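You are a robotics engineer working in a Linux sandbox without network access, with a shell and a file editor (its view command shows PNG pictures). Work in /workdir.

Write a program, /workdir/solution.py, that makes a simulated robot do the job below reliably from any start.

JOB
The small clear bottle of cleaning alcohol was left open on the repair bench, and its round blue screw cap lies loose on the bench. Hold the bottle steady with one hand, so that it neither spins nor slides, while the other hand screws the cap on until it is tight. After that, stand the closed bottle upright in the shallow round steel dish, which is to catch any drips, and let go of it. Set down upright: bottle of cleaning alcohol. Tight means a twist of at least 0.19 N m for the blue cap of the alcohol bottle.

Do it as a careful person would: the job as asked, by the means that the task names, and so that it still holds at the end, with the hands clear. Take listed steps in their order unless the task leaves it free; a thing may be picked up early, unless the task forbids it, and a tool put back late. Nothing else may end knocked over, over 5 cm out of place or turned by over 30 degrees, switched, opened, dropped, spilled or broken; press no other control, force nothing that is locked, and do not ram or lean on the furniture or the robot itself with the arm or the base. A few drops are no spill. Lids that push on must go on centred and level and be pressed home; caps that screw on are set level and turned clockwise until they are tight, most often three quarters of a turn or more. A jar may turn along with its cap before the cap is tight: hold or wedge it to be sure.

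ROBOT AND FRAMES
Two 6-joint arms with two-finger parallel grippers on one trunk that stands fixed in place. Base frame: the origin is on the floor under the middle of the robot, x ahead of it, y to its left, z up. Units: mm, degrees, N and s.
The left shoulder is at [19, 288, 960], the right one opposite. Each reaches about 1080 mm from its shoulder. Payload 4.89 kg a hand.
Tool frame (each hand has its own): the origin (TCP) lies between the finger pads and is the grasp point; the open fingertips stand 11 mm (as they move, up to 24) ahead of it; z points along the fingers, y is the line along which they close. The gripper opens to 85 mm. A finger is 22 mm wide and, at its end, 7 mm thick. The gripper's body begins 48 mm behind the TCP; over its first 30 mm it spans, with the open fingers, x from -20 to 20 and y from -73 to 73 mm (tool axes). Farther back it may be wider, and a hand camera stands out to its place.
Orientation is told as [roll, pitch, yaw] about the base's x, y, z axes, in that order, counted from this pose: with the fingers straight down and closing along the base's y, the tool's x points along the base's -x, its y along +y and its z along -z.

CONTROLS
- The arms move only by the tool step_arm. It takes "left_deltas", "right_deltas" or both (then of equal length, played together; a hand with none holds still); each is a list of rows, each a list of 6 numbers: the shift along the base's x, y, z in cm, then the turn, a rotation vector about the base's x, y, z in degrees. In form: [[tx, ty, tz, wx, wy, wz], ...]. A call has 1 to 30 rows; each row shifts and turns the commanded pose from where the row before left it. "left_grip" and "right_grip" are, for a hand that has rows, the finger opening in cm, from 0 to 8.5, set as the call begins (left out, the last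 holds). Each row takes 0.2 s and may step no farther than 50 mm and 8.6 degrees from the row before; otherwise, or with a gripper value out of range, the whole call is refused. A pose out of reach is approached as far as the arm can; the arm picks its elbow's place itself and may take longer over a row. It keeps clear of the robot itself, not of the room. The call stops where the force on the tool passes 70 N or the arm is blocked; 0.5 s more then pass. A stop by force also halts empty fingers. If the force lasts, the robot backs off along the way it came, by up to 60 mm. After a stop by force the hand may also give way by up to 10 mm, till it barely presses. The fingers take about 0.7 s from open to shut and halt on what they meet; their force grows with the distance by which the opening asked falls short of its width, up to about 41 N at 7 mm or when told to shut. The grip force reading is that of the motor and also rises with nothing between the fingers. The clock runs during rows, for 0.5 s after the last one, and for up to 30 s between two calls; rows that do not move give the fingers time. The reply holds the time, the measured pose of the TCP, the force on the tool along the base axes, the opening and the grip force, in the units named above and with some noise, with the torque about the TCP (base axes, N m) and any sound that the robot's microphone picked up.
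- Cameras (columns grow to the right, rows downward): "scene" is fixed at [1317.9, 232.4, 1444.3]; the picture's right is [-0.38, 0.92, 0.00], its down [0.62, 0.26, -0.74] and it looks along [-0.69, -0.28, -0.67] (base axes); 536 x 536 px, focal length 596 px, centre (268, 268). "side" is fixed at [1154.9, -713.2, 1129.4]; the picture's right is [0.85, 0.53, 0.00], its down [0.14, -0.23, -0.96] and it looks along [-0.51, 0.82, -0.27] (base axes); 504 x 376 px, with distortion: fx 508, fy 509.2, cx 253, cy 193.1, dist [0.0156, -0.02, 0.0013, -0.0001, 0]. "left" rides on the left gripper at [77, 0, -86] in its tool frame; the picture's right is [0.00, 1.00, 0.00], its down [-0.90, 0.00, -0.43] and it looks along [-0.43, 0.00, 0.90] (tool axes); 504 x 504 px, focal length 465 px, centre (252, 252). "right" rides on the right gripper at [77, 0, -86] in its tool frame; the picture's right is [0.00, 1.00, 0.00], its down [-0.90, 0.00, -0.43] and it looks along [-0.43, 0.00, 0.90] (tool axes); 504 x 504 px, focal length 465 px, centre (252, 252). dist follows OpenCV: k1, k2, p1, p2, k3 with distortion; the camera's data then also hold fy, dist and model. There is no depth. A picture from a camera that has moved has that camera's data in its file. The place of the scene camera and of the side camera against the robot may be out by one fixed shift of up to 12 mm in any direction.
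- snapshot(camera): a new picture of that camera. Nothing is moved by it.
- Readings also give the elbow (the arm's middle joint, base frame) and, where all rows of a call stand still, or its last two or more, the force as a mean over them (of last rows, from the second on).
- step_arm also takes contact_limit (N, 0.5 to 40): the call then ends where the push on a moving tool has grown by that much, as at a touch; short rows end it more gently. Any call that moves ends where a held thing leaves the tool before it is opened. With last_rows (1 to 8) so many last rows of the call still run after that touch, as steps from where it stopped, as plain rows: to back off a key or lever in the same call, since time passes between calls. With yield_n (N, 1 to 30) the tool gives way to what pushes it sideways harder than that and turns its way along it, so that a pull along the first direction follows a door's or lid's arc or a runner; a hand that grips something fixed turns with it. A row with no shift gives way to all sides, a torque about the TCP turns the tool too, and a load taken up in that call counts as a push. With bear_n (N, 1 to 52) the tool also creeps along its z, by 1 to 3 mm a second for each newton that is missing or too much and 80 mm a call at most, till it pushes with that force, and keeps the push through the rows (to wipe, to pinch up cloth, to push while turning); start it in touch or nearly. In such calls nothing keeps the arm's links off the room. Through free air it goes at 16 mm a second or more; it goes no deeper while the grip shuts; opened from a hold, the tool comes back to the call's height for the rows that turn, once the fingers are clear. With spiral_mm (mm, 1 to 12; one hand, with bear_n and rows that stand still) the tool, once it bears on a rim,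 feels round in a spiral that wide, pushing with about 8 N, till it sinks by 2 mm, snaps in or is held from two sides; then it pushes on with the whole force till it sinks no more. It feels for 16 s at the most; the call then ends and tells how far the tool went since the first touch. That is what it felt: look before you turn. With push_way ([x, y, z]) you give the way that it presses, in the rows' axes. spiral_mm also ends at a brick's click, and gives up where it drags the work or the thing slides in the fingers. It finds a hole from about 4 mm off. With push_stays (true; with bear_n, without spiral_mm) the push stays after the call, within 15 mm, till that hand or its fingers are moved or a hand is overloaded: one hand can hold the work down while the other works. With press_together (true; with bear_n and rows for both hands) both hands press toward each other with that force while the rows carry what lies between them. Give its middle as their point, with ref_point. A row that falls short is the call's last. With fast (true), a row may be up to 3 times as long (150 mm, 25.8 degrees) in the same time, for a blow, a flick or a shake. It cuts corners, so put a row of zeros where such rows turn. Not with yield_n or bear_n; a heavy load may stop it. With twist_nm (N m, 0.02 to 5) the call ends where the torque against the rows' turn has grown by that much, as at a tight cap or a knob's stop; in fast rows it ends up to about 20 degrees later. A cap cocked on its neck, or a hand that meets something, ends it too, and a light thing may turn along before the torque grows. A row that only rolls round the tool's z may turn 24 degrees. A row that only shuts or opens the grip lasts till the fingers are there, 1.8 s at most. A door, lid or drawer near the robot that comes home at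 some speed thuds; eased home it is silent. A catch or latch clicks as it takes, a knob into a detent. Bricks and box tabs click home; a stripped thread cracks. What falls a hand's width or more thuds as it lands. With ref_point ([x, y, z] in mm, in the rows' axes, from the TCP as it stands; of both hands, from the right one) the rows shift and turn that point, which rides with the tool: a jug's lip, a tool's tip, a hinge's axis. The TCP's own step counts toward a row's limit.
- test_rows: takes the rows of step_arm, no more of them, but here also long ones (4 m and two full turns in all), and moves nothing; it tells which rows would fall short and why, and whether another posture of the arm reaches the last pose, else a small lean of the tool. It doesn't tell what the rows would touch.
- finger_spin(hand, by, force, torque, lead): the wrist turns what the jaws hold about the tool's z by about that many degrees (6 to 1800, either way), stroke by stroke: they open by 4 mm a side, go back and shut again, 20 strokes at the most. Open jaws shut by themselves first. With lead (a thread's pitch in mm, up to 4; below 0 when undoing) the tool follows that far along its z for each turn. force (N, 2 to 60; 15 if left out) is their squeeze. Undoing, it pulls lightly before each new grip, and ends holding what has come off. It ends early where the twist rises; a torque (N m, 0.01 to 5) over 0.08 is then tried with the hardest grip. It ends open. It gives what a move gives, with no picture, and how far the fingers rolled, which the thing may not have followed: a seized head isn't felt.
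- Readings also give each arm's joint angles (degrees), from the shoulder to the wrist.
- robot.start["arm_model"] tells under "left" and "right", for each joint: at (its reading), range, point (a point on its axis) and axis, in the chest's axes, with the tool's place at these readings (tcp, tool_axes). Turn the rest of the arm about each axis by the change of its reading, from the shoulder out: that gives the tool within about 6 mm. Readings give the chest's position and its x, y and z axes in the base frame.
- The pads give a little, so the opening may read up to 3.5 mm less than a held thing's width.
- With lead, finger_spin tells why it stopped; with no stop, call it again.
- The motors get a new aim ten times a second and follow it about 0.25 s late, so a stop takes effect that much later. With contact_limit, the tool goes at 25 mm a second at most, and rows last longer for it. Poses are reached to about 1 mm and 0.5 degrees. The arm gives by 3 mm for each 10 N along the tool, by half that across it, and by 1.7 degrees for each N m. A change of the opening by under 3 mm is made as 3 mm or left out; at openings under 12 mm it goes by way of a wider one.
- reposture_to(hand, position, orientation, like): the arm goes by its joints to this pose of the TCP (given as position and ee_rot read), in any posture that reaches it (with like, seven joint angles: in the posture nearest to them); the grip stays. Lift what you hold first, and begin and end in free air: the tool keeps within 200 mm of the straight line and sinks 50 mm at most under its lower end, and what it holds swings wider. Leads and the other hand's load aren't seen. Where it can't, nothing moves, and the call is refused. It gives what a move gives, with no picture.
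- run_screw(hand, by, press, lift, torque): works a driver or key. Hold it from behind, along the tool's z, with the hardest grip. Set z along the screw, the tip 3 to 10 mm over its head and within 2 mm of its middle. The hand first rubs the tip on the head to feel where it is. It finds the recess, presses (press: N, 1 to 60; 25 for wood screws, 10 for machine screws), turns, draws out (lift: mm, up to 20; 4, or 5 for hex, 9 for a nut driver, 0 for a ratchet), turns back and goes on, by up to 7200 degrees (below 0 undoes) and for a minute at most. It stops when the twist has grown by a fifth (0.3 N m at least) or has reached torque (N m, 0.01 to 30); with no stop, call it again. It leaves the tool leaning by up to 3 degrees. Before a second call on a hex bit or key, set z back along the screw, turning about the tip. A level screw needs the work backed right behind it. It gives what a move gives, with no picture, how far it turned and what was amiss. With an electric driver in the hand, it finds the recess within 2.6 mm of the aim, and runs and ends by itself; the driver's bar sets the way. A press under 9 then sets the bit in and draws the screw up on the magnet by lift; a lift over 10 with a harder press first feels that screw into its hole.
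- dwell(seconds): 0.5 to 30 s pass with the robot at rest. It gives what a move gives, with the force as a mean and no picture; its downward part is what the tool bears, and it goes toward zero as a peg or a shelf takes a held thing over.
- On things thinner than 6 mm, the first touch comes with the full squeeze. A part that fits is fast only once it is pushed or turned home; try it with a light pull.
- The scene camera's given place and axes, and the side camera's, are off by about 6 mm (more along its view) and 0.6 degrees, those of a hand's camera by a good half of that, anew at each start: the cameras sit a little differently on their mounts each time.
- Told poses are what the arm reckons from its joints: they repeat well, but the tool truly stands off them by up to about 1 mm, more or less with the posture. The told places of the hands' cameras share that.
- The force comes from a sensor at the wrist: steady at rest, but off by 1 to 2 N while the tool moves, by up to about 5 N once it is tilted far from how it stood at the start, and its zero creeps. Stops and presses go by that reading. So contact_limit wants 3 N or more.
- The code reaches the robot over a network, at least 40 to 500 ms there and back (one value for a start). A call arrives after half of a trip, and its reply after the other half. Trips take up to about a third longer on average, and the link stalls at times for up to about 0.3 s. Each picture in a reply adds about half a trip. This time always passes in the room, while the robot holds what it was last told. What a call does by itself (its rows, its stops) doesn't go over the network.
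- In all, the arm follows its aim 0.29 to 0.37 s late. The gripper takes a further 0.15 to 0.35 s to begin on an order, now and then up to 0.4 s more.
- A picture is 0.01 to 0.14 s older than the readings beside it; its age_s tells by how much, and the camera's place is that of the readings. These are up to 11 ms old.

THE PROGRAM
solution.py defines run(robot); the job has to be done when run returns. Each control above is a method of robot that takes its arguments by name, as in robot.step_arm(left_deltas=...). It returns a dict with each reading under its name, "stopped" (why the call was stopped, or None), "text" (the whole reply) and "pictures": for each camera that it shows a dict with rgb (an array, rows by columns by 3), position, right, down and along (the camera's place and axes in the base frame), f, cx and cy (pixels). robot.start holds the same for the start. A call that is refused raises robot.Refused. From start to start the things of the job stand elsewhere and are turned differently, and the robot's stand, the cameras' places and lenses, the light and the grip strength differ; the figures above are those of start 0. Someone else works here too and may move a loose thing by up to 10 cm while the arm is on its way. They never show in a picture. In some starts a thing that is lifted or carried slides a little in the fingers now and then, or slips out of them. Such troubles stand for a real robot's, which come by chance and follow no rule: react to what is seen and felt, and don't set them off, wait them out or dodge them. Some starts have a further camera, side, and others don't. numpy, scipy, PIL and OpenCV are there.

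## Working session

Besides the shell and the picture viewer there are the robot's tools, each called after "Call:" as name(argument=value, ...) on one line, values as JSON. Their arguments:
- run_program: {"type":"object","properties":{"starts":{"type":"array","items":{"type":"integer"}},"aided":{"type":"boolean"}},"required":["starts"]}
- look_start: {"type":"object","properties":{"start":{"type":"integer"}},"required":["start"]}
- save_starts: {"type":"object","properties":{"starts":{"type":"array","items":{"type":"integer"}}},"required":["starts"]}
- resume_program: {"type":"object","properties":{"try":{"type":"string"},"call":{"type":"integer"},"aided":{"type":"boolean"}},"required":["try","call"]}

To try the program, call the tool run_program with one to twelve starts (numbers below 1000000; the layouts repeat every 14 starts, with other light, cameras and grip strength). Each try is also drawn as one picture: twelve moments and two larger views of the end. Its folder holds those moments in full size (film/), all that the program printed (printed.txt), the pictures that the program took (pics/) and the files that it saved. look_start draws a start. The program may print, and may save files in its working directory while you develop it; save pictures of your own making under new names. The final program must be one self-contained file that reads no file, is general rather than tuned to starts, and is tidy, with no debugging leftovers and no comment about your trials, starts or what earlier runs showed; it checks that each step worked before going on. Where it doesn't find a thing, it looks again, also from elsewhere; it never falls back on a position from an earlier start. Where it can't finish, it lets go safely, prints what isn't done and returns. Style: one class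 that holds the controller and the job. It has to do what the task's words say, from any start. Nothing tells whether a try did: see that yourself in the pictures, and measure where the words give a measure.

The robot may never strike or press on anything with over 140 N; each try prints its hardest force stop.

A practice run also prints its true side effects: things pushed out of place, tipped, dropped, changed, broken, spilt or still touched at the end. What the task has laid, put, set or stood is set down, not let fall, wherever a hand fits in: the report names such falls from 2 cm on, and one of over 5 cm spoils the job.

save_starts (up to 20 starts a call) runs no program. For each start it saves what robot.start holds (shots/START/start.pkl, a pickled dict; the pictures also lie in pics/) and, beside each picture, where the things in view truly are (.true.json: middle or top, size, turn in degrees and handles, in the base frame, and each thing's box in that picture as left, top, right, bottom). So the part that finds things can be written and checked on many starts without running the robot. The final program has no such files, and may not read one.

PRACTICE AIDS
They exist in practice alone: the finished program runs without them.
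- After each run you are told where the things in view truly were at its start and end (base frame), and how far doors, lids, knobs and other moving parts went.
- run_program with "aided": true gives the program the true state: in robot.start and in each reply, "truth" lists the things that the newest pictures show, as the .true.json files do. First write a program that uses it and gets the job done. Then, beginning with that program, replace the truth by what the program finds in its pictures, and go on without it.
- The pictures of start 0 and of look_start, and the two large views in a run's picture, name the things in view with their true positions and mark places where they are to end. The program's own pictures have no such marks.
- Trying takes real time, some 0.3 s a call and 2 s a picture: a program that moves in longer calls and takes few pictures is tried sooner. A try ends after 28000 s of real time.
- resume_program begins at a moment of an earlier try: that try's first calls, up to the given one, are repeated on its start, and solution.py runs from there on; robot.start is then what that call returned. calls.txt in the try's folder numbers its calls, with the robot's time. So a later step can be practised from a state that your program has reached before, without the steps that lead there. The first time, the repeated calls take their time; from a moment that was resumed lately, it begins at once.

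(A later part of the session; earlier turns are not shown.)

View /workdir/dev/m_scene0.png

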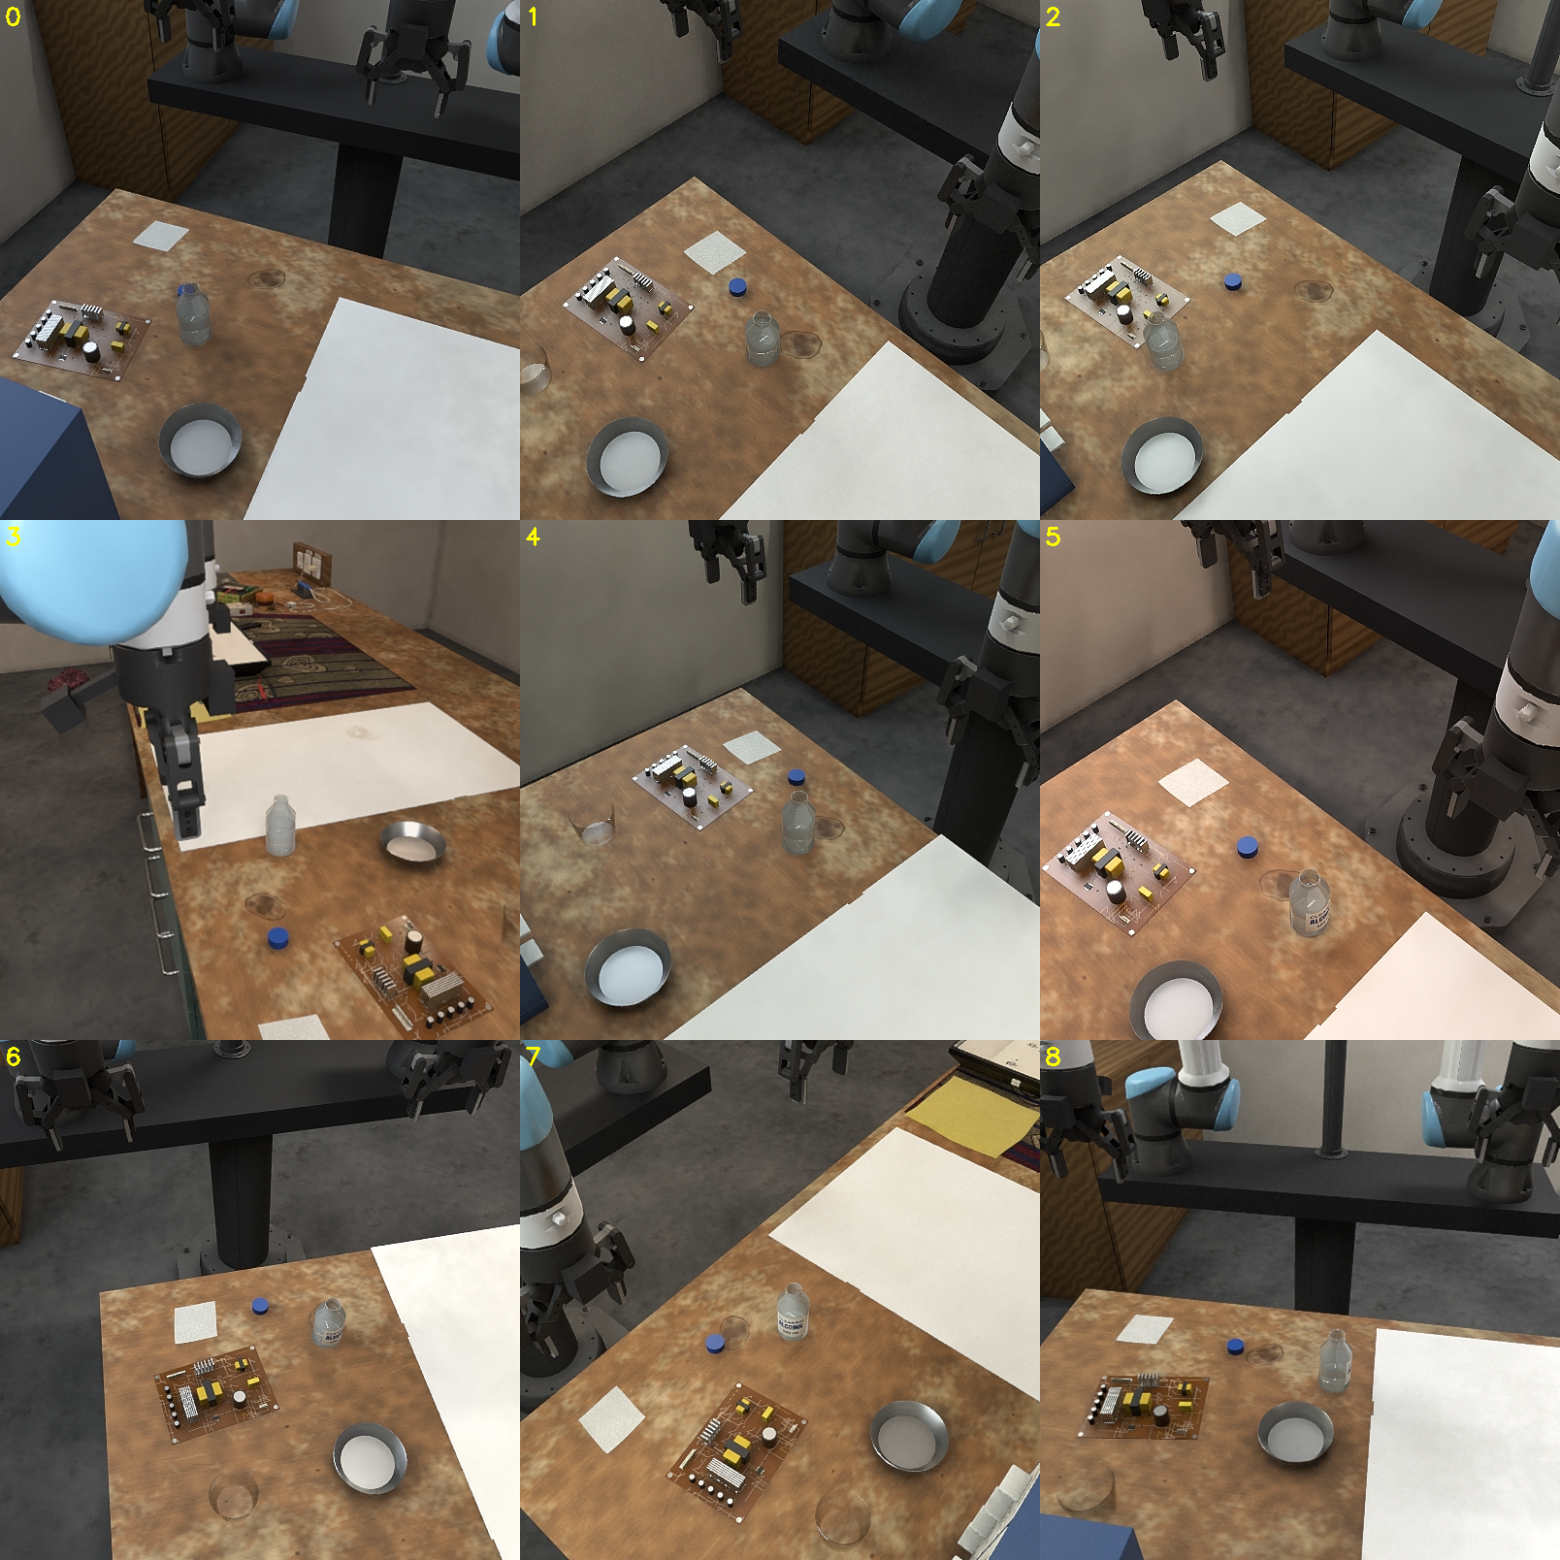

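View /workdir/dev/m_right0.png

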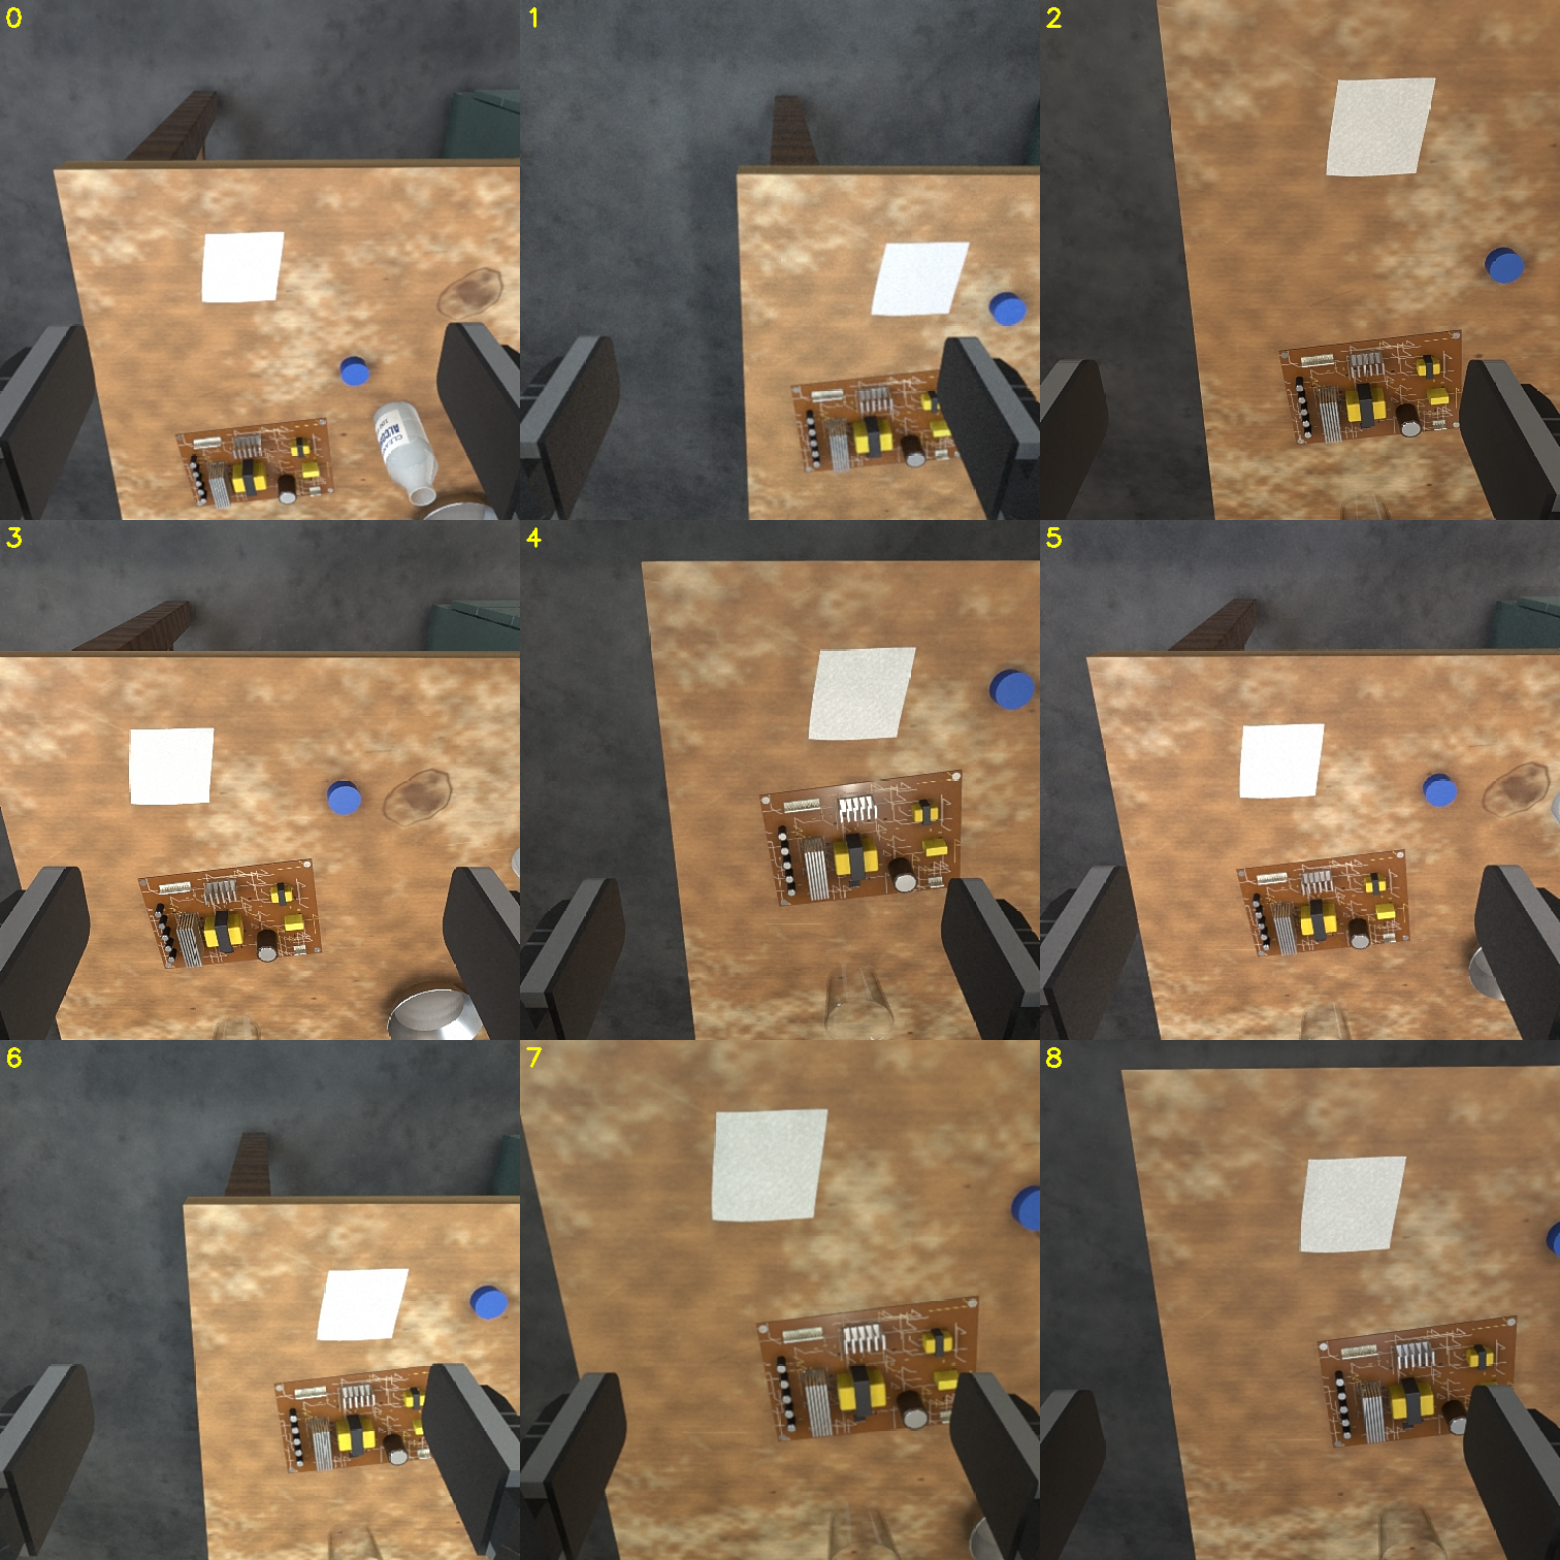

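View /workdir/dev/m_side0.png

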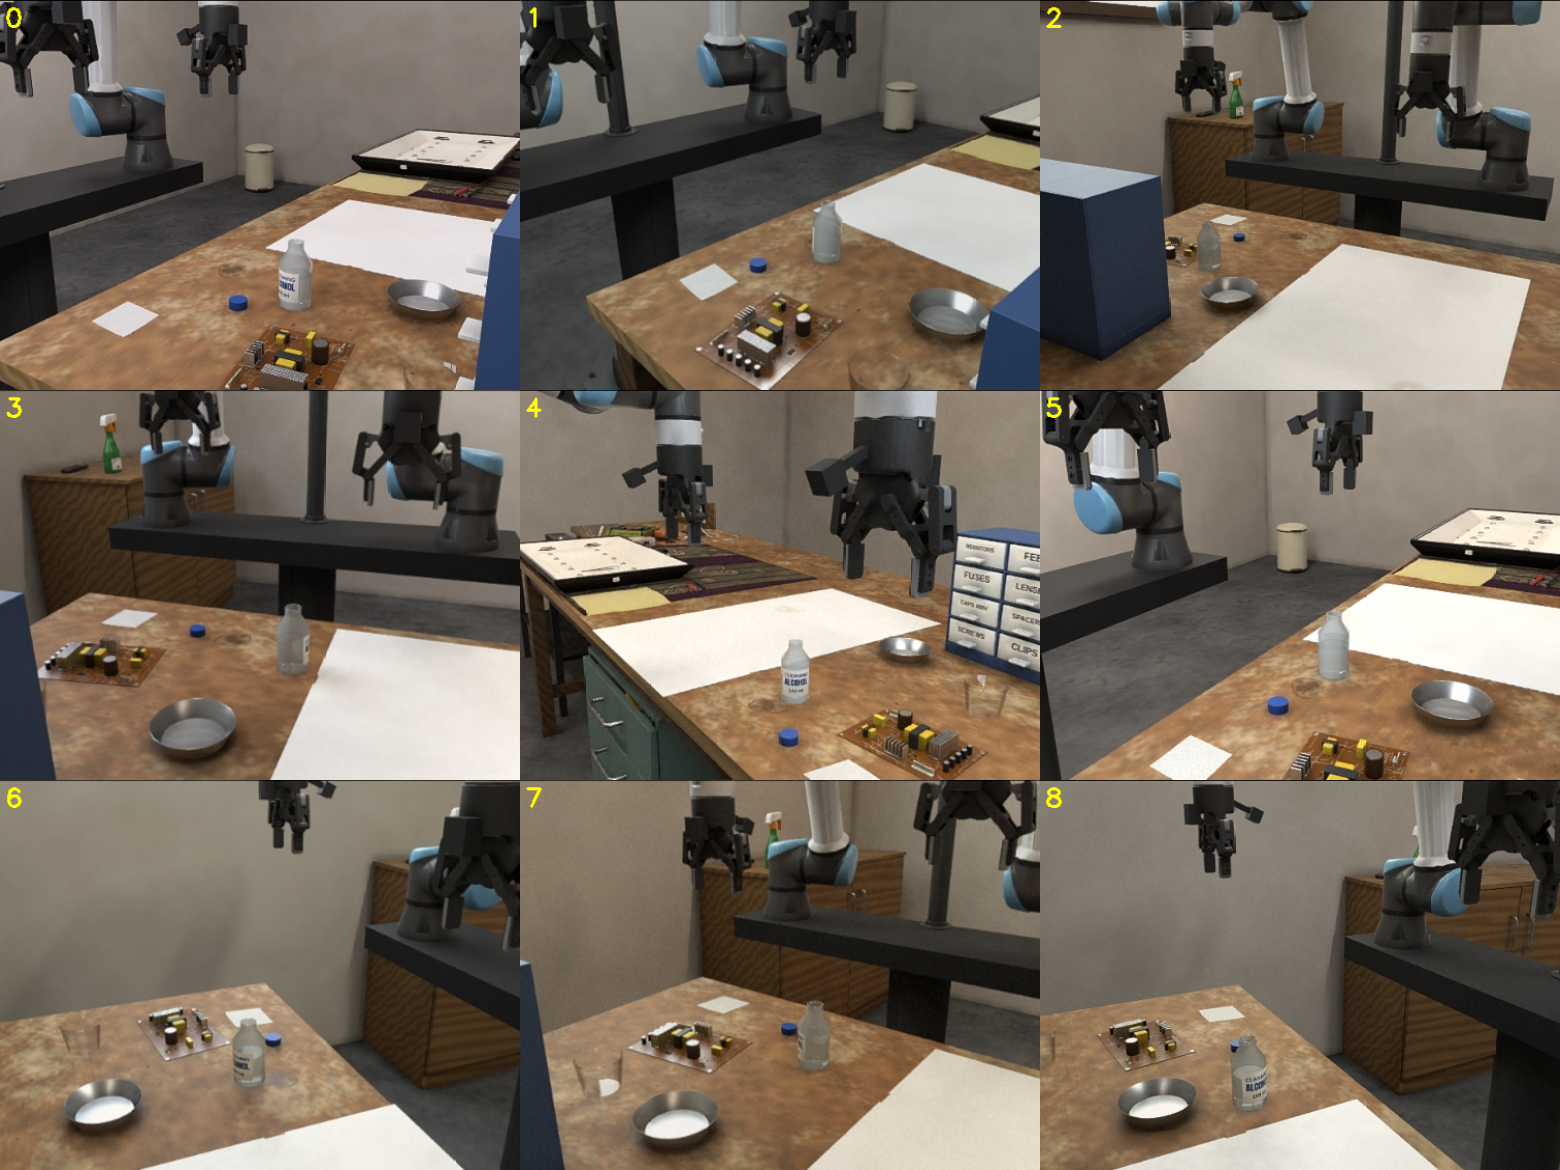

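```bash
cd /workdir; cat > dev/kin.py <<'E'
import numpy as np, pickle
from scipy.spatial.transform import Rotation as R
from scipy.optimize import least_squares
def fk(m,q,full=False):
    Rm=np.eye(3); t=np.zeros(3); pts=[]
    for i in range(7):
        p=np.array(m['point'][i]); a=np.array(m['axis'][i])
        pts.append(Rm@p+t+[0,0,960])
        if not a.any(): continue
        r=R.from_rotvec(np.radians(q[i]-m['at'][i])*a/np.linalg.norm(a)).as_matrix()
        t=Rm@(p-r@p)+t; Rm=Rm@r
    P=Rm@np.array(m['tcp'])+t+[0,0,960]; A=Rm@np.array(m['tool_axes']).T
    return (P,A,pts) if full else (P,A)
def side_axes(az,tilt):
    a,t=np.radians([az,tilt])
    z=np.array([np.cos(a)*np.cos(t),np.sin(a)*np.cos(t),-np.sin(t)])
    x=np.array([np.cos(a)*np.sin(t),np.sin(a)*np.sin(t),np.cos(t)])
    return np.c_[x,np.cross(z,x),z]
def ik(m,P,A,seed):
    idx=[0,1,3,4,5,6]
    def f(v):
        q=np.zeros(7); q[idx]=v; p,a=fk(m,q)
        return np.r_[p-P,300*R.from_matrix(a@A.T).as_rotvec()]
    lo=np.array(m['range'])[idx,0]; hi=np.array(m['range'])[idx,1]
    r=least_squares(f,np.array(seed,float)[idx],bounds=(lo,hi))
    q=np.zeros(7); q[idx]=r.x
    return q,np.linalg.norm(r.fun)
if __name__=='__main__':
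    import json,glob
    np.set_printoptions(precision=0,suppress=True,linewidth=200)
    for i in range(14):
        s=pickle.load(open(f'shots/{i}/start.pkl','rb')); d={}
        for f in glob.glob(f'shots/{i}/pics/*.true.json'):
            for o in json.load(open(f))['things']: d[o['name']]=np.array(o['centre'])
        b=d['bottle of cleaning alcohol']; di=d['steel screw dish']; c=d['blue cap of the alcohol bottle']
        m=s['arm_model']['left']
        out=[]
        for p in (b,di):
            az=np.degrees(np.arctan2(p[1]-420,p[0]-60))
            best=min((ik(m,np.r_[p[:2],808],side_axes(az,13),[20,50,0,80,28,-90,q6]) for q6 in (-150,0,150)),key=lambda r:r[1])
            out.append((round(az),best[0],round(best[1],1)))
        m=s['arm_model']['right']
        D=np.diag([-1.,1,-1])
        r=ik(m,np.r_[b[:2],880],D,[30,50,0,60,100,90,30])
        print(i,*out[0],'|',*out[1],'| R',r[0],round(r[1],1))
E
python3 dev/kin.py
python3 - <<'E'
import cv2, numpy as np
def crop(p,x0,y0,x1,y1,s): 
    im=cv2.imread(p)[y0:y1,x0:x1]; im=cv2.resize(im,None,fx=s,fy=s,interpolation=cv2.INTER_CUBIC); return im
g=lambda im:(255*(im/255.)**0.6).astype(np.uint8)
a=g(crop('/workdir/shots/4/pics/000_side.png',260,0,460,210,3))
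b=g(crop('/workdir/shots/8/pics/000_side.png',120,0,220,105,6))
c=crop('/workdir/shots/5/pics/000_side.png',255,200,315,290,7)
cv2.imwrite('/workdir/dev/t.png',np.hstack([a,b,c]))
E
```

```text
0 -33 [ 22.  59.   0.  65.  21. -79.  -3.] 0.0 | -24 [ 14.  76.   0.  28.   2. -80.  -2.] 0.0 | R [ 15.  55.   0.  48. 102.  90.  15.] 0.0
1 -36 [ 22.  48.   0.  88.  33. -77.  -3.] 0.0 | -29 [ 19.  78.   0.  25.  -0. -80.  -2.] 0.0 | R [ 19.  42.   0.  71. 113.  90.  19.] 0.0
2 -28 [ 18.  68.   0.  47.  11. -80.  -2.] 0.0 | -19 [  9.  77.   0.  28.   1. -80.  -2.] 0.0 | R [15. 78.  0.  2. 83. 90. 15.] 21.8
3 -22 [  6.  41.   0. 105.  42. -75.  -4.] 0.0 | -21 [ 10.  63.   0.  57.  16. -79.  -2.] 0.0 | R [31. 64.  0. 30. 94. 90. 31.] 0.0
4 -29 [ 13.  39.   0. 109.  44. -74.  -4.] 0.0 | -19 [  9.  66.   0.  50.  13. -80.  -2.] 0.0 | R [ 29.  47.   0.  63. 109.  90.  29.] 0.0
5 -24 [  7.  37.   0. 112.  46. -73.  -4.] 0.0 | -21 [  9.  54.   0.  76.  26. -78.  -3.] 0.0 | R [ 32.  54.   0.  49. 103.  90.  32.] 0.0
6 -32 [ 17.  44.   0.  97.  38. -76.  -3.] 0.0 | -25 [ 14.  65.   0.  53.  14. -80.  -2.] 0.0 | R [ 24.  46.   0.  63. 110.  90.  24.] 0.0
7 -22 [  7.  41.   0. 104.  41. -75.  -4.] 0.0 | -20 [  9.  68.   0.  47.  11. -80.  -2.] 0.0 | R [31. 63.  0. 31. 94. 90. 31.] 0.0
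8 -26 [ 11.  41.   0. 104.  42. -75.  -4.] 0.0 | -25 [ 13.  52.   0.  79.  28. -78.  -3.] 0.0 | R [ 29.  54.   0.  49. 103.  90.  29.] 0.0
9 -26 [ 12.  47.   0.  90.  34. -77.  -3.] 0.0 | -14 [  4.  71.   0.  39.   7. -80.  -2.] 0.0 | R [25. 62.  0. 33. 95. 90. 25.] 0.0
10 -27 [ 14.  48.   0.  89.  33. -77.  -3.] 0.0 | -29 [ 18.  68.   0.  45.  11. -80.  -2.] 0.0 | R [24. 59.  0. 39. 98. 90. 24.] 0.0
11 -25 [ 12.  52.   0.  80.  29. -78.  -3.] 0.0 | -24 [ 13.  70.   0.  42.   9. -80.  -2.] 0.0 | R [24. 78.  0.  2. 80. 90. 24.] 2.8
12 -30 [ 18.  51.   0.  82.  30. -78.  -3.] 0.0 | -28 [ 18.  74.   0.  34.   5. -80.  -2.] 0.0 | R [ 20.  54.   0.  49. 103.  90.  20.] 0.0
13 -33 [ 17.  41.   0. 105.  42. -75.  -4.] 0.0 | -25 [ 13.  56.   0.  71.  24. -78.  -3.] 0.0 | R [ 26.  42.   0.  71. 113.  90.  26.] 0.0
```

View /workdir/dev/t.png

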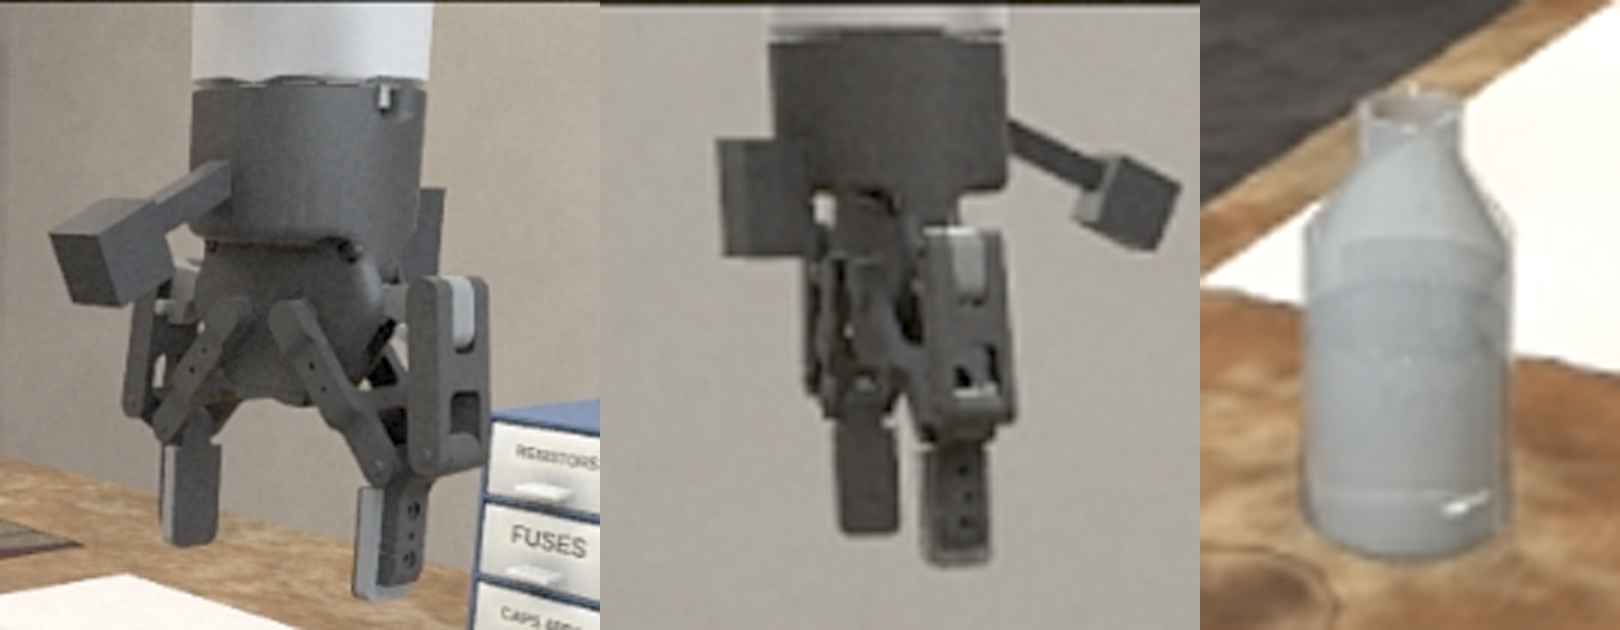

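```bash
cd /workdir; cat > dev/base.py <<'E'
import numpy as np, cv2, pickle
from scipy.spatial.transform import Rotation as Rot
DOWN=np.diag([-1.,1,-1])
np.set_printoptions(precision=2,suppress=True,linewidth=200)
def side_axes(az,tilt):
    return Rot.from_euler('xyz',[0,tilt-90,az],degrees=True).as_matrix()@DOWN
def down_axes(yaw,pitch=0):
    return Rot.from_euler('xyz',[0,pitch,yaw],degrees=True).as_matrix()@DOWN
def rpy(A): return [float(v) for v in Rot.from_matrix(A@DOWN.T).as_euler('xyz',degrees=True)]
class B:
    def __init__(s,robot):
        s.r=robot; s.last=robot.start; s.truth={}; s.n=0; s.note(robot.start)
    def note(s,rep,tag=None):
        s.last={**s.last,**rep}
        for t in rep.get('truth',[]) or []:
            s.truth[t['name']]=t
        if tag: s.show(tag,rep)
        return rep
    def show(s,tag,rep):
        L=s.last
        print(f"[{tag}] t={L['time_s']} stop={rep.get('stopped')} pics={list(rep.get('pictures',{}))}")
        for h in ('left','right'):
            print('   ',h,L[h+'_position'],L[h+'_ee_rot'],'F',L[h+'_wrist_force'],'T',L[h+'_ft_torque'],'w',L[h+'_gripper_width'],L[h+'_gripper_force'],L[h+'_joint angles'])
        ex=[l for l in rep.get('text','').split('\n') if not l.startswith(('left_','right_','chest','time_s'))]
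        if ex: print('    >>',ex)
    def pose(s,h):
        return np.array(s.last[h+'_position'],float),Rot.from_euler('xyz',s.last[h+'_ee_rot'],degrees=True).as_matrix()@DOWN
    def move(s,h,P=None,A=None,step=35,grip=None,tag=None,minrows=1,**kw):
        p,a=s.pose(h)
        d=np.zeros(3) if P is None else np.array(P,float)-p
        w=np.zeros(3) if A is None else Rot.from_matrix(A@a.T).as_rotvec(degrees=True)
        n=int(max(minrows,np.ceil(np.linalg.norm(d)/step),np.ceil(np.linalg.norm(w)/8)))
        rows=[[float(v) for v in np.r_[d/10/n,w/n]]]*n
        if grip is not None: kw[h+'_grip']=grip/10
        while rows:
            rep=s.note(s.r.step_arm(**{h+'_deltas':rows[:30]},**kw),tag); rows=rows[30:]
            if rep['stopped']: break
        return rep
    def snap(s,cam,name=None):
        rep=s.note(s.r.snapshot(camera=cam)); pic=rep['pictures'][cam]
        if name: pickle.dump({'pic':pic,'state':{k:v for k,v in s.last.items() if k not in('pictures',)},'truth':dict(s.truth)},open(name+'.pkl','wb'))
        return pic
    def t(s,key):
        return np.array([v for k,v in s.truth.items() if k.startswith(key)][0]['centre'],float)
E
cat > dev/e1.py <<'E'
def run(robot):
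    b=B(robot)
    bot=b.t('bottle'); cap=b.t('blue cap'); dish=b.t('steel')
    print(bot,cap,dish)
    az=np.degrees(np.arctan2(bot[1]-420,bot[0]-60))
    A=side_axes(az,15); u=np.array([np.cos(np.radians(az)),np.sin(np.radians(az)),0])
    P=np.r_[bot[:2],980]-150*u
    print(robot.test_rows(left_deltas=[[0,0,-1,0,0,0]]))
    b.note(robot.reposture_to(hand='left',position=[float(v) for v in P],orientation=rpy(A),like=[15,30,0,100,30,-80,0]),'repost')
    b.snap('left','l0'); b.snap('side'); 
    b.move('left',np.r_[bot[:2],830]-120*u,A,tag='pre')
    b.snap('left','l1')
    b.move('left',np.r_[bot[:2],810]-60*u,A,tag='pre2',contact_limit=8)
    b.snap('left','l2'); b.snap('side')
    b.move('left',np.r_[bot[:2],810],A,tag='in',contact_limit=8)
    b.snap('left','l3'); b.snap('side')
    b.move('left',grip=0,tag='grip')
    b.snap('left','l4'); b.snap('side'); b.snap('scene')
    D=down_axes(0)
    b.move('right',np.r_[cap[:2],900],D,tag='overcap',grip=50)
    b.snap('right','r0')
    b.move('right',np.r_[cap[:2],810],D,tag='overcap')
    b.snap('right','r1')
    b.move('right',np.r_[cap[:2],770],D,tag='touch',contact_limit=4,step=5)
    b.snap('right','r2'); b.snap('side')
E
cat dev/base.py dev/e1.py > solution.py
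```

```text
(no output)
```

Call:
run_program(starts=[1], aided=true)

```text
start 1: the program ran to its end; ended at 27 s after 23 calls; force stops 0; side effects: none; picture: runs/002_start1/film.png
truly, at the start (base frame, mm): bottle of cleaning alcohol middle [723.0, -55.0, 810.0], turned 10.0 degrees; steel screw dish middle [957.0, -70.0, 772.0], turned 68.0 degrees; white cotton wipe middle [644.0, -243.0, 760.0], its own corners [[608.0, -204.0, 760.0], [609.0, -275.0, 760.0], [680.0, -282.0, 760.0], [678.0, -211.0, 760.0]], 100% lying open; blue cap of the alcohol bottle middle [670.0, -162.0, 766.0], turned -90.0 degrees; brown power board middle [810.0, -262.0, 773.0], turned -82.0 degrees
truly, at the end (base frame, mm): bottle of cleaning alcohol middle [723.0, -55.0, 810.0], turned 10.0 degrees; steel screw dish middle [957.0, -70.0, 772.0], turned 68.0 degrees; blue cap of the alcohol bottle middle [670.0, -162.0, 766.0], turned -90.0 degrees; white cotton wipe middle [644.0, -243.0, 760.0], its own corners [[608.0, -204.0, 760.0], [609.0, -275.0, 760.0], [680.0, -282.0, 760.0], [678.0, -211.0, 760.0]], 100% lying open; brown power board middle [810.0, -262.0, 773.0], turned -82.0 degrees; glass rinsing cup middle [980.0, -262.0, 785.0], turned -90.0 degrees; white diffuser plate middle [935.0, 273.0, 761.0], turned 0.0 degrees
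w's line, as far along as the tool got pics=[]
    left [647.3, -0.2, 823.3] [0.4, -73.7, -36.0] F [-1.6, 1.3, 3.9] T [0.21, 0.2, -0.07] w 85.3 0.1 [19.7, 37.6, 0.0, 104.5, 35.2, -74.8, 175.3]
    right [526.2, -365.7, 1044.4] [0.0, 0.1, 0.1] F [-0.1, 0.2, -0.2] T [-0.02, -0.01, 0.0] w 85.3 0.0 [-9.9, -4.0, 0.0, 108.4, 104.3, 90.0, -10.1]
    >> ["left joints allow a turn about the tool's z of: [350.0, 0.0]", "stopped in row 1 (left hand): the force on the tool changed by as much as was asked; the commanded pose now lies on the row's line, as far along as the tool got"]
[grip] t=16.3 stop=None pics=[]
    left [646.6, -0.0, 823.9] [1.5, -74.0, -37.0] F [-2.5, 2.6, 6.3] T [0.44, 0.49, -0.14] w 0.0 16.7 [19.8, 37.6, 0.0, 104.7, 35.8, -75.0, 175.2]
    right [526.0, -365.5, 1044.5] [0.0, 0.1, 0.1] F [-0.1, 0.0, -0.4] T [0.01, -0.01, 0.0] w 85.3 0.0 [-9.9, -4.0, 0.0, 108.4, 104.3, 90.0, -10.1]
    >> ["left joints allow a turn about the tool's z of: [350.0, 0.0]"]
[overcap] t=20.6 stop=None pics=[]
    left [646.6, -0.0, 823.9] [1.6, -74.0, -37.0] F [-2.5, 1.5, 6.5] T [0.4, 0.49, -0.04] w 0.0 16.9 [19.8, 37.6, 0.0, 104.8, 35.8, -75.1, 175.2]
    right [669.4, -161.7, 899.5] [-0.1, 0.2, 0.1] F [-0.3, -0.2, 0.1] T [0.03, -0.04, 0.0] w 50.4 0.1 [11.3, 29.0, 0.0, 89.9, 118.7, 90.1, 11.2]
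    >> ["right joints allow a turn about the tool's z of: [160.0, -180.0]"]
[overcap] t=22.8 stop=None pics=[]
    left [646.6, -0.0, 823.9] [1.6, -74.0, -37.0] F [-2.4, 1.7, 6.3] T [0.43, 0.51, -0.08] w 0.0 16.4 [19.8, 37.6, 0.0, 104.7, 35.8, -75.1, 175.2]
    right [670.7, -162.3, 809.5] [0.0, 0.1, 0.1] F [-0.4, 0.2, 0.5] T [-0.02, -0.06, 0.0] w 50.0 0.2 [11.2, 36.0, 0.0, 94.1, 129.9, 90.0, 11.1]
    >> ["right joints allow a turn about the tool's z of: [160.0, -180.0]"]
[touch] t=25.9 stop=stopped in row 8 (right hand): the force on the tool changed by as much as was asked; the commanded pose now lies on the row's line, as far along as the tool got pics=[]
    left [646.6, -0.0, 823.7] [1.6, -73.9, -37.0] F [-2.3, 2.2, 0.8] T [-0.01, -0.03, -0.1] w 0.0 17.0 [19.8, 37.6, 0.0, 104.7, 35.6, -75.1, 175.1]
    right [670.3, -162.4, 780.4] [0.0, 0.1, 0.1] F [0.2, 0.3, 0.3] T [-0.02, 0.04, 0.0] w 50.0 0.1 [11.2, 38.5, 0.0, 95.0, 133.4, 90.0, 11.1]
    >> ["right joints allow a turn about the tool's z of: [160.0, -180.0]", "stopped in row 8 (right hand): the force on the tool changed by as much as was asked; the commanded pose now lies on the row's line, as far along as the tool got"]
```

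```bash
cd /workdir; ls runs/002_start1 runs/002_start1/*/; head -c 4000 runs/002_start1/printed.txt; cat runs/002_start1/calls.txt | cut -c1-150 | head -8
```

```text
runs/002_start1:
calls.txt
film
film.png
l0.pkl
l1.pkl
l2.pkl
l3.pkl
l4.pkl
pics
printed.txt
r0.pkl
r1.pkl
r2.pkl
solution.py

runs/002_start1/film/:
00_0s.png
01_5s.png
02_5s.png
03_11s.png
04_11s.png
05_16s.png
06_16s.png
07_18s.png
08_18s.png
09_23s.png
10_23s.png
11_27s.png

runs/002_start1/pics/:
000_left.json
000_left.png
000_right.json
000_right.png
000_scene.json
000_scene.png
000_side.json
000_side.png
003_left.json
003_left.png
004_side.json
004_side.png
007_left.json
007_left.png
009_left.json
009_left.png
011_side.json
011_side.png
013_left.json
013_left.png
014_side.json
014_side.png
017_left.json
017_left.png
018_side.json
018_side.png
019_scene.json
019_scene.png
021_right.json
021_right.png
024_right.json
024_right.png
026_right.json
026_right.png
027_side.json
027_side.png
[723. -55. 810.] [ 670. -162.  766.] [957. -70. 772.]
{'stopped': None, 'text': 'every row is in reach', 'every row is in reach': '', 'truth': [{'name': 'bottle of cleaning alcohol', 'centre': [723.0, -55.0, 810.0], 'size': [48.0, 48.0, 100.0], 'yaw': 10.0, 'tilt': 0, 'foot_top_z': [760.0, 860.0]}, {'name': 'steel screw dish', 'centre': [957.0, -70.0, 772.0], 'size': [104.0, 101.0, 23.0], 'yaw': 68.0, 'tilt': 0, 'foot_top_z': [760.0, 783.0]}, {'name': 'white cotton wipe', 'centre': [644.0, -243.0, 760.0], 'corners': [[678.0, -211.0, 760.0], [608.0, -204.0, 760.0], [609.0, -275.0, 760.0], [680.0, -282.0, 760.0]], 'top_z': 761.0, 'own_corners': [[608.0, -204.0, 760.0], [609.0, -275.0, 760.0], [680.0, -282.0, 760.0], [678.0, -211.0, 760.0]], 'lies_open': 1.0}, {'name': 'blue cap of the alcohol bottle', 'centre': [670.0, -162.0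, 766.0], 'size': [29.0, 29.0, 13.0], 'yaw': -90.0, 'tilt': 0, 'foot_top_z': [760.0, 773.0]}, {'name': 'brown power board', 'centre': [810.0, -262.0, 773.0], 'size': [170.0, 120.0, 26.0], 'yaw': -82.0, 'tilt': 0, 'foot_top_z': [760.0, 786.0]}], 'pictures': {}}
[repost] t=4.6 stop=None pics=[]
    left [601.4, 32.8, 980.1] [0.3, -75.0, -36.0] F [-2.1, 2.2, 1.7] T [0.06, 0.05, -0.11] w 85.3 0.0 [17.4, 16.4, 0.0, 109.4, 19.9, -72.3, 175.0]
    right [526.1, -365.5, 1044.4] [0.0, 0.1, 0.1] F [0.0, 0.3, -0.1] T [-0.04, 0.0, 0.01] w 85.3 0.1 [-9.9, -4.0, 0.0, 108.4, 104.3, 90.0, -10.1]
[pre] t=7.6 stop=None pics=[]
    left [625.2, 14.0, 829.8] [0.7, -75.1, -36.4] F [-2.2, 2.3, 1.6] T [0.05, 0.06, -0.11] w 85.3 0.0 [18.8, 34.9, 0.0, 110.0, 39.4, -73.7, 175.4]
    right [526.0, -365.6, 1044.4] [0.0, 0.1, 0.1] F [-0.4, 0.3, 0.2] T [-0.04, -0.04, 0.0] w 85.3 0.0 [-9.9, -4.0, 0.0, 108.4, 104.3, 90.0, -10.0]
    >> ["left joints allow a turn about the tool's z of: [350.0, 0.0]"]
[pre2] t=10.3 stop=stopped in row 1 (left hand): the force on the tool changed by as much as was asked; the commanded pose now lies on the row's line, as far along as the tool got pics=[]
    left [641.1, 3.4, 824.0] [0.5, -74.4, -36.2] F [-2.3, 2.0, 1.6] T [0.02, 0.05, -0.08] w 85.3 0.0 [19.5, 37.1, 0.0, 106.2, 37.1, -74.4, 175.4]
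    right [526.2, -365.6, 1044.4] [0.0, 0.1, 0.1] F [0.1, -0.4, 0.4] T [0.07, 0.02, -0.01] w 85.3 0.1 [-9.9, -4.0, 0.0, 108.4, 104.3, 90.0, -10.1]
    >> ["left joints allow a turn about the tool's z of: [350.0, 0.0]", "stopped in row 1 (left hand): the force on the tool changed by as much as was asked; the commanded pose now lies on the row's line, as far along as the tool got"]
[in] t=13.1 stop=stopped in row 1 (left hand): the force on the tool changed by as much as was asked; the commanded pose now lies on the row's line, as far along as the tool got pics=[]
    left [647.3, -0.2, 823.3] [0.4, -73.7, -36.0] F [-1.6, 1.3, 3.9] T [0.21, 0.2, -0.07] w 85.3 0.1 [19.7, 37.6, 0.0, 104.5, 35.2, -74.8, 175.3]
    right [526.2, -365.7, 1044.4] [0.0, 0.1, 0.1] F [-0.1, 0.2, -0.2] T [-0.02, -0.01, 0.0] w 85.3 0.0 [-9.9, -4.0, 0.0, 108.4, 104.3, 90.0, -10.1]
    >> ["left joints allow a turn about the tool's z of: [350.0, 0.0]", "stopped in row 1 (left hand): the force on the tool changed by as much as was asked; the commanded pose now lies on the row's line, as far along as the tool got"]
[grip] t=16.3 stop=None pics=[]
    left [646.6, -0.0, 823.9] [1.5, -74.0, -37.0] F [-2.5, 2.6, 6.3] T [0.44, 0.49, -0.14] w 0.0 16.7 [19.8, 37.6, 0.0, 104.7, 35.8, -75.0, 175.2]
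    right [526.0, -365.5, 1044.5] [0.0, 0.1, 0.1] F [-0.1, 0.0, -0.4] T [0.01, -0.01, 0.0] w 85.3 0.0 [-9.9, -4.0, 0.0, 108.4, 104.3, 90.0, -10.1]
    >> ["left joints allow a turn about the tool's z of: [350.0, 0.0]"]
[overcap] t=20.6 stop=None pics=[]
    left [646.6, -0.0, 823.9] [1.6, -74.0, -37.0] F [-2.5, 1.5, 6.5] T [0.4, 0.49, -0.04] w 0.0 16.9 [19.8, 37.6, 0.0, 104.8, 35.8, -75.1, 175.2]
    right [669.4, -161.7, 899.5] [-0.1, 0.2, 0.1] F [-0.3, -0.2, 0.1] T [0.03, -0.04, 0.0] w 50.4 0.1 [11.3, 29.0, 0.0, 89.9, 118.7, 90.1, 11.2]
    >> ["right joints all1 0.2 s test_rows
2 4.6 s reposture_to
3 5.0 s snapshot
4 5.5 s snapshot
5 7.6 s step_arm
6 8.0 s snapshot
7 10.3 s step_arm
8 10.7 s snapshot
```

View /workdir/runs/002_start1/film.png

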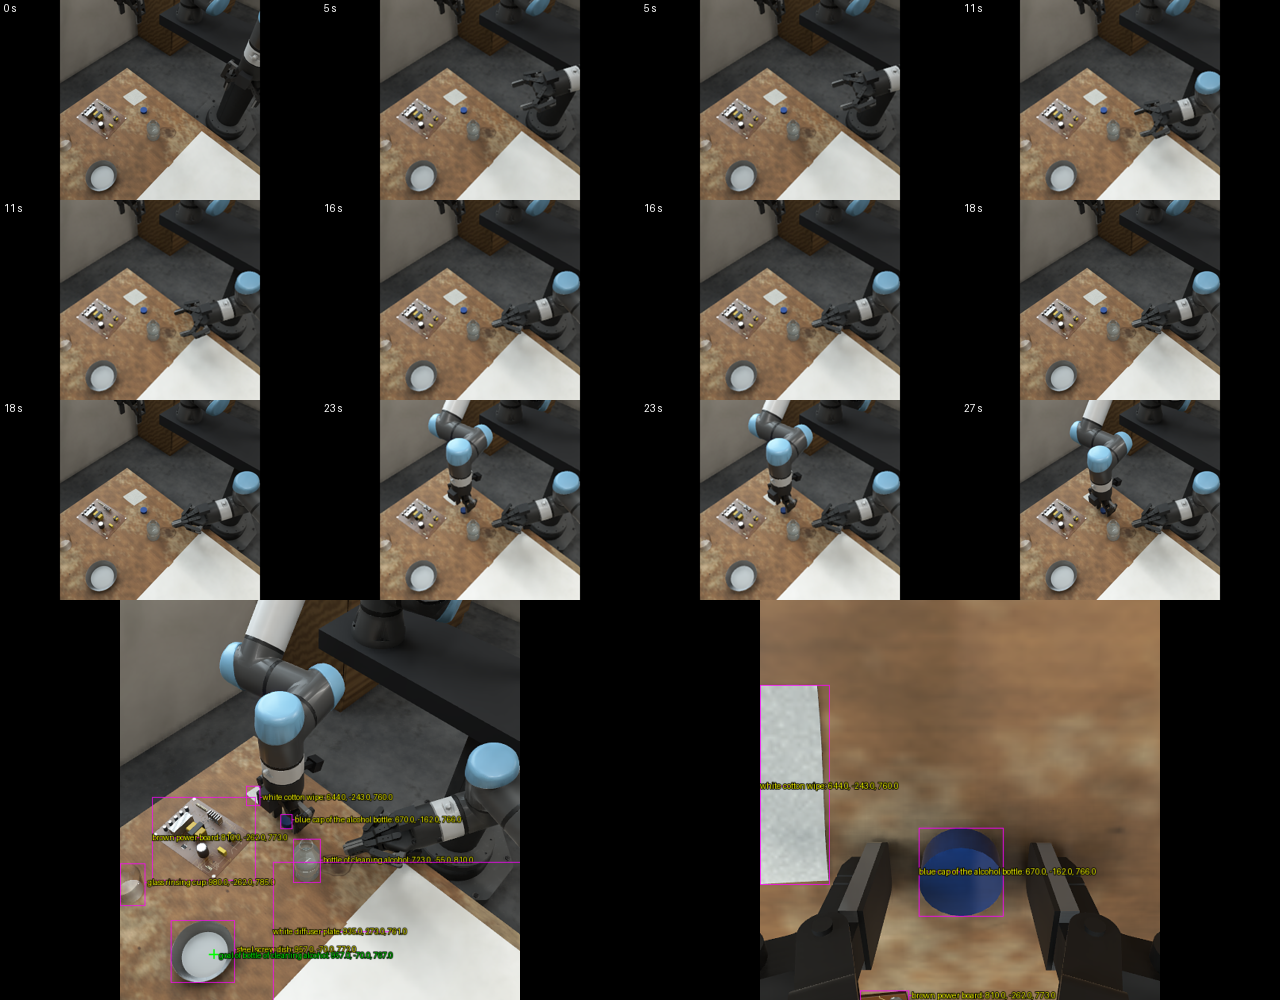

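```bash
cd /workdir; python3 - <<'E'
s=open('dev/base.py').read()
s=s.replace("return Rot.from_euler('xyz',[0,tilt-90,az],degrees=True).as_matrix()@DOWN","return Rot.from_euler('xyz',[0,tilt-90,az],degrees=True).as_matrix()@np.diag([1.,-1,-1])")
s=s.replace("""        for h in ('left','right'):
            print""","""        for h in s.hands:
            print""").replace("s.r=robot;","s.hands=('left','right'); s.r=robot;").replace(",L[h+'_joint angles'])",")")
s=s.replace("if not l.startswith(('left_','right_','chest','time_s'))","if not l.startswith(('left_','right_','chest','time_s','left joints','right joints','stopped'))")
s=s.replace("stop={rep.get('stopped')} pics={list(rep.get('pictures',{}))}","stop={str(rep.get('stopped'))[:110]}")
open('dev/base.py','w').write(s)
E
cat > dev/e1.py <<'E'
def run(robot):
    b=B(robot); b.hands=['left']
    bot=b.t('bottle'); cap=b.t('blue cap'); dish=b.t('steel')
    az=np.degrees(np.arctan2(bot[1]-420,bot[0]-60))
    A=side_axes(az,15); u=np.array([np.cos(np.radians(az)),np.sin(np.radians(az)),0])
    P=np.r_[bot[:2],980]-150*u
    b.note(robot.reposture_to(hand='left',position=[float(v) for v in P],orientation=rpy(A),like=[15,30,0,100,30,-80,0]),'repost')
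    b.snap('left','l0')
    b.move('left',np.r_[bot[:2],830]-120*u,A)
    b.snap('left','l1')
    b.move('left',np.r_[bot[:2],810]-60*u,A,tag='pre2',contact_limit=8)
    b.snap('left','l2'); b.snap('side')
    b.move('left',np.r_[bot[:2],810],A,tag='in',contact_limit=8)
    b.snap('left','l3')
    b.move('left',grip=0,tag='grip')
    b.snap('left','l4'); b.snap('side'); b.snap('scene')
    D=down_axes(0); b.hands=['right']
    b.move('right',np.r_[cap[:2],900],D,grip=45)
    b.snap('right','r0')
    b.move('right',np.r_[cap[:2],810],D)
    b.snap('right','r1')
    b.move('right',np.r_[cap[:2],770],D,tag='touch',contact_limit=4,step=5)
    b.move('right',b.pose('right')[0]+[0,0,5],D,tag='up')
    b.snap('right','r2')
    b.move('right',grip=0,tag='grip')
    b.snap('right','r3')
    b.move('right',np.r_[cap[:2],920],D,tag='lift')
    b.snap('right','r4')
    b.hands=['left','right']
    b.move('right',np.r_[bot[:2],920],down_axes(az+180-180),tag='over')
    b.snap('right','r5'); b.snap('left','l5'); b.snap('side')
    b.move('right',np.r_[bot[:2],895],down_axes(az),tag='over')
    b.snap('right','r6'); b.snap('left','l6'); b.snap('side')
E
cat dev/base.py dev/e1.py > solution.py
```

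```text
(no output)
```

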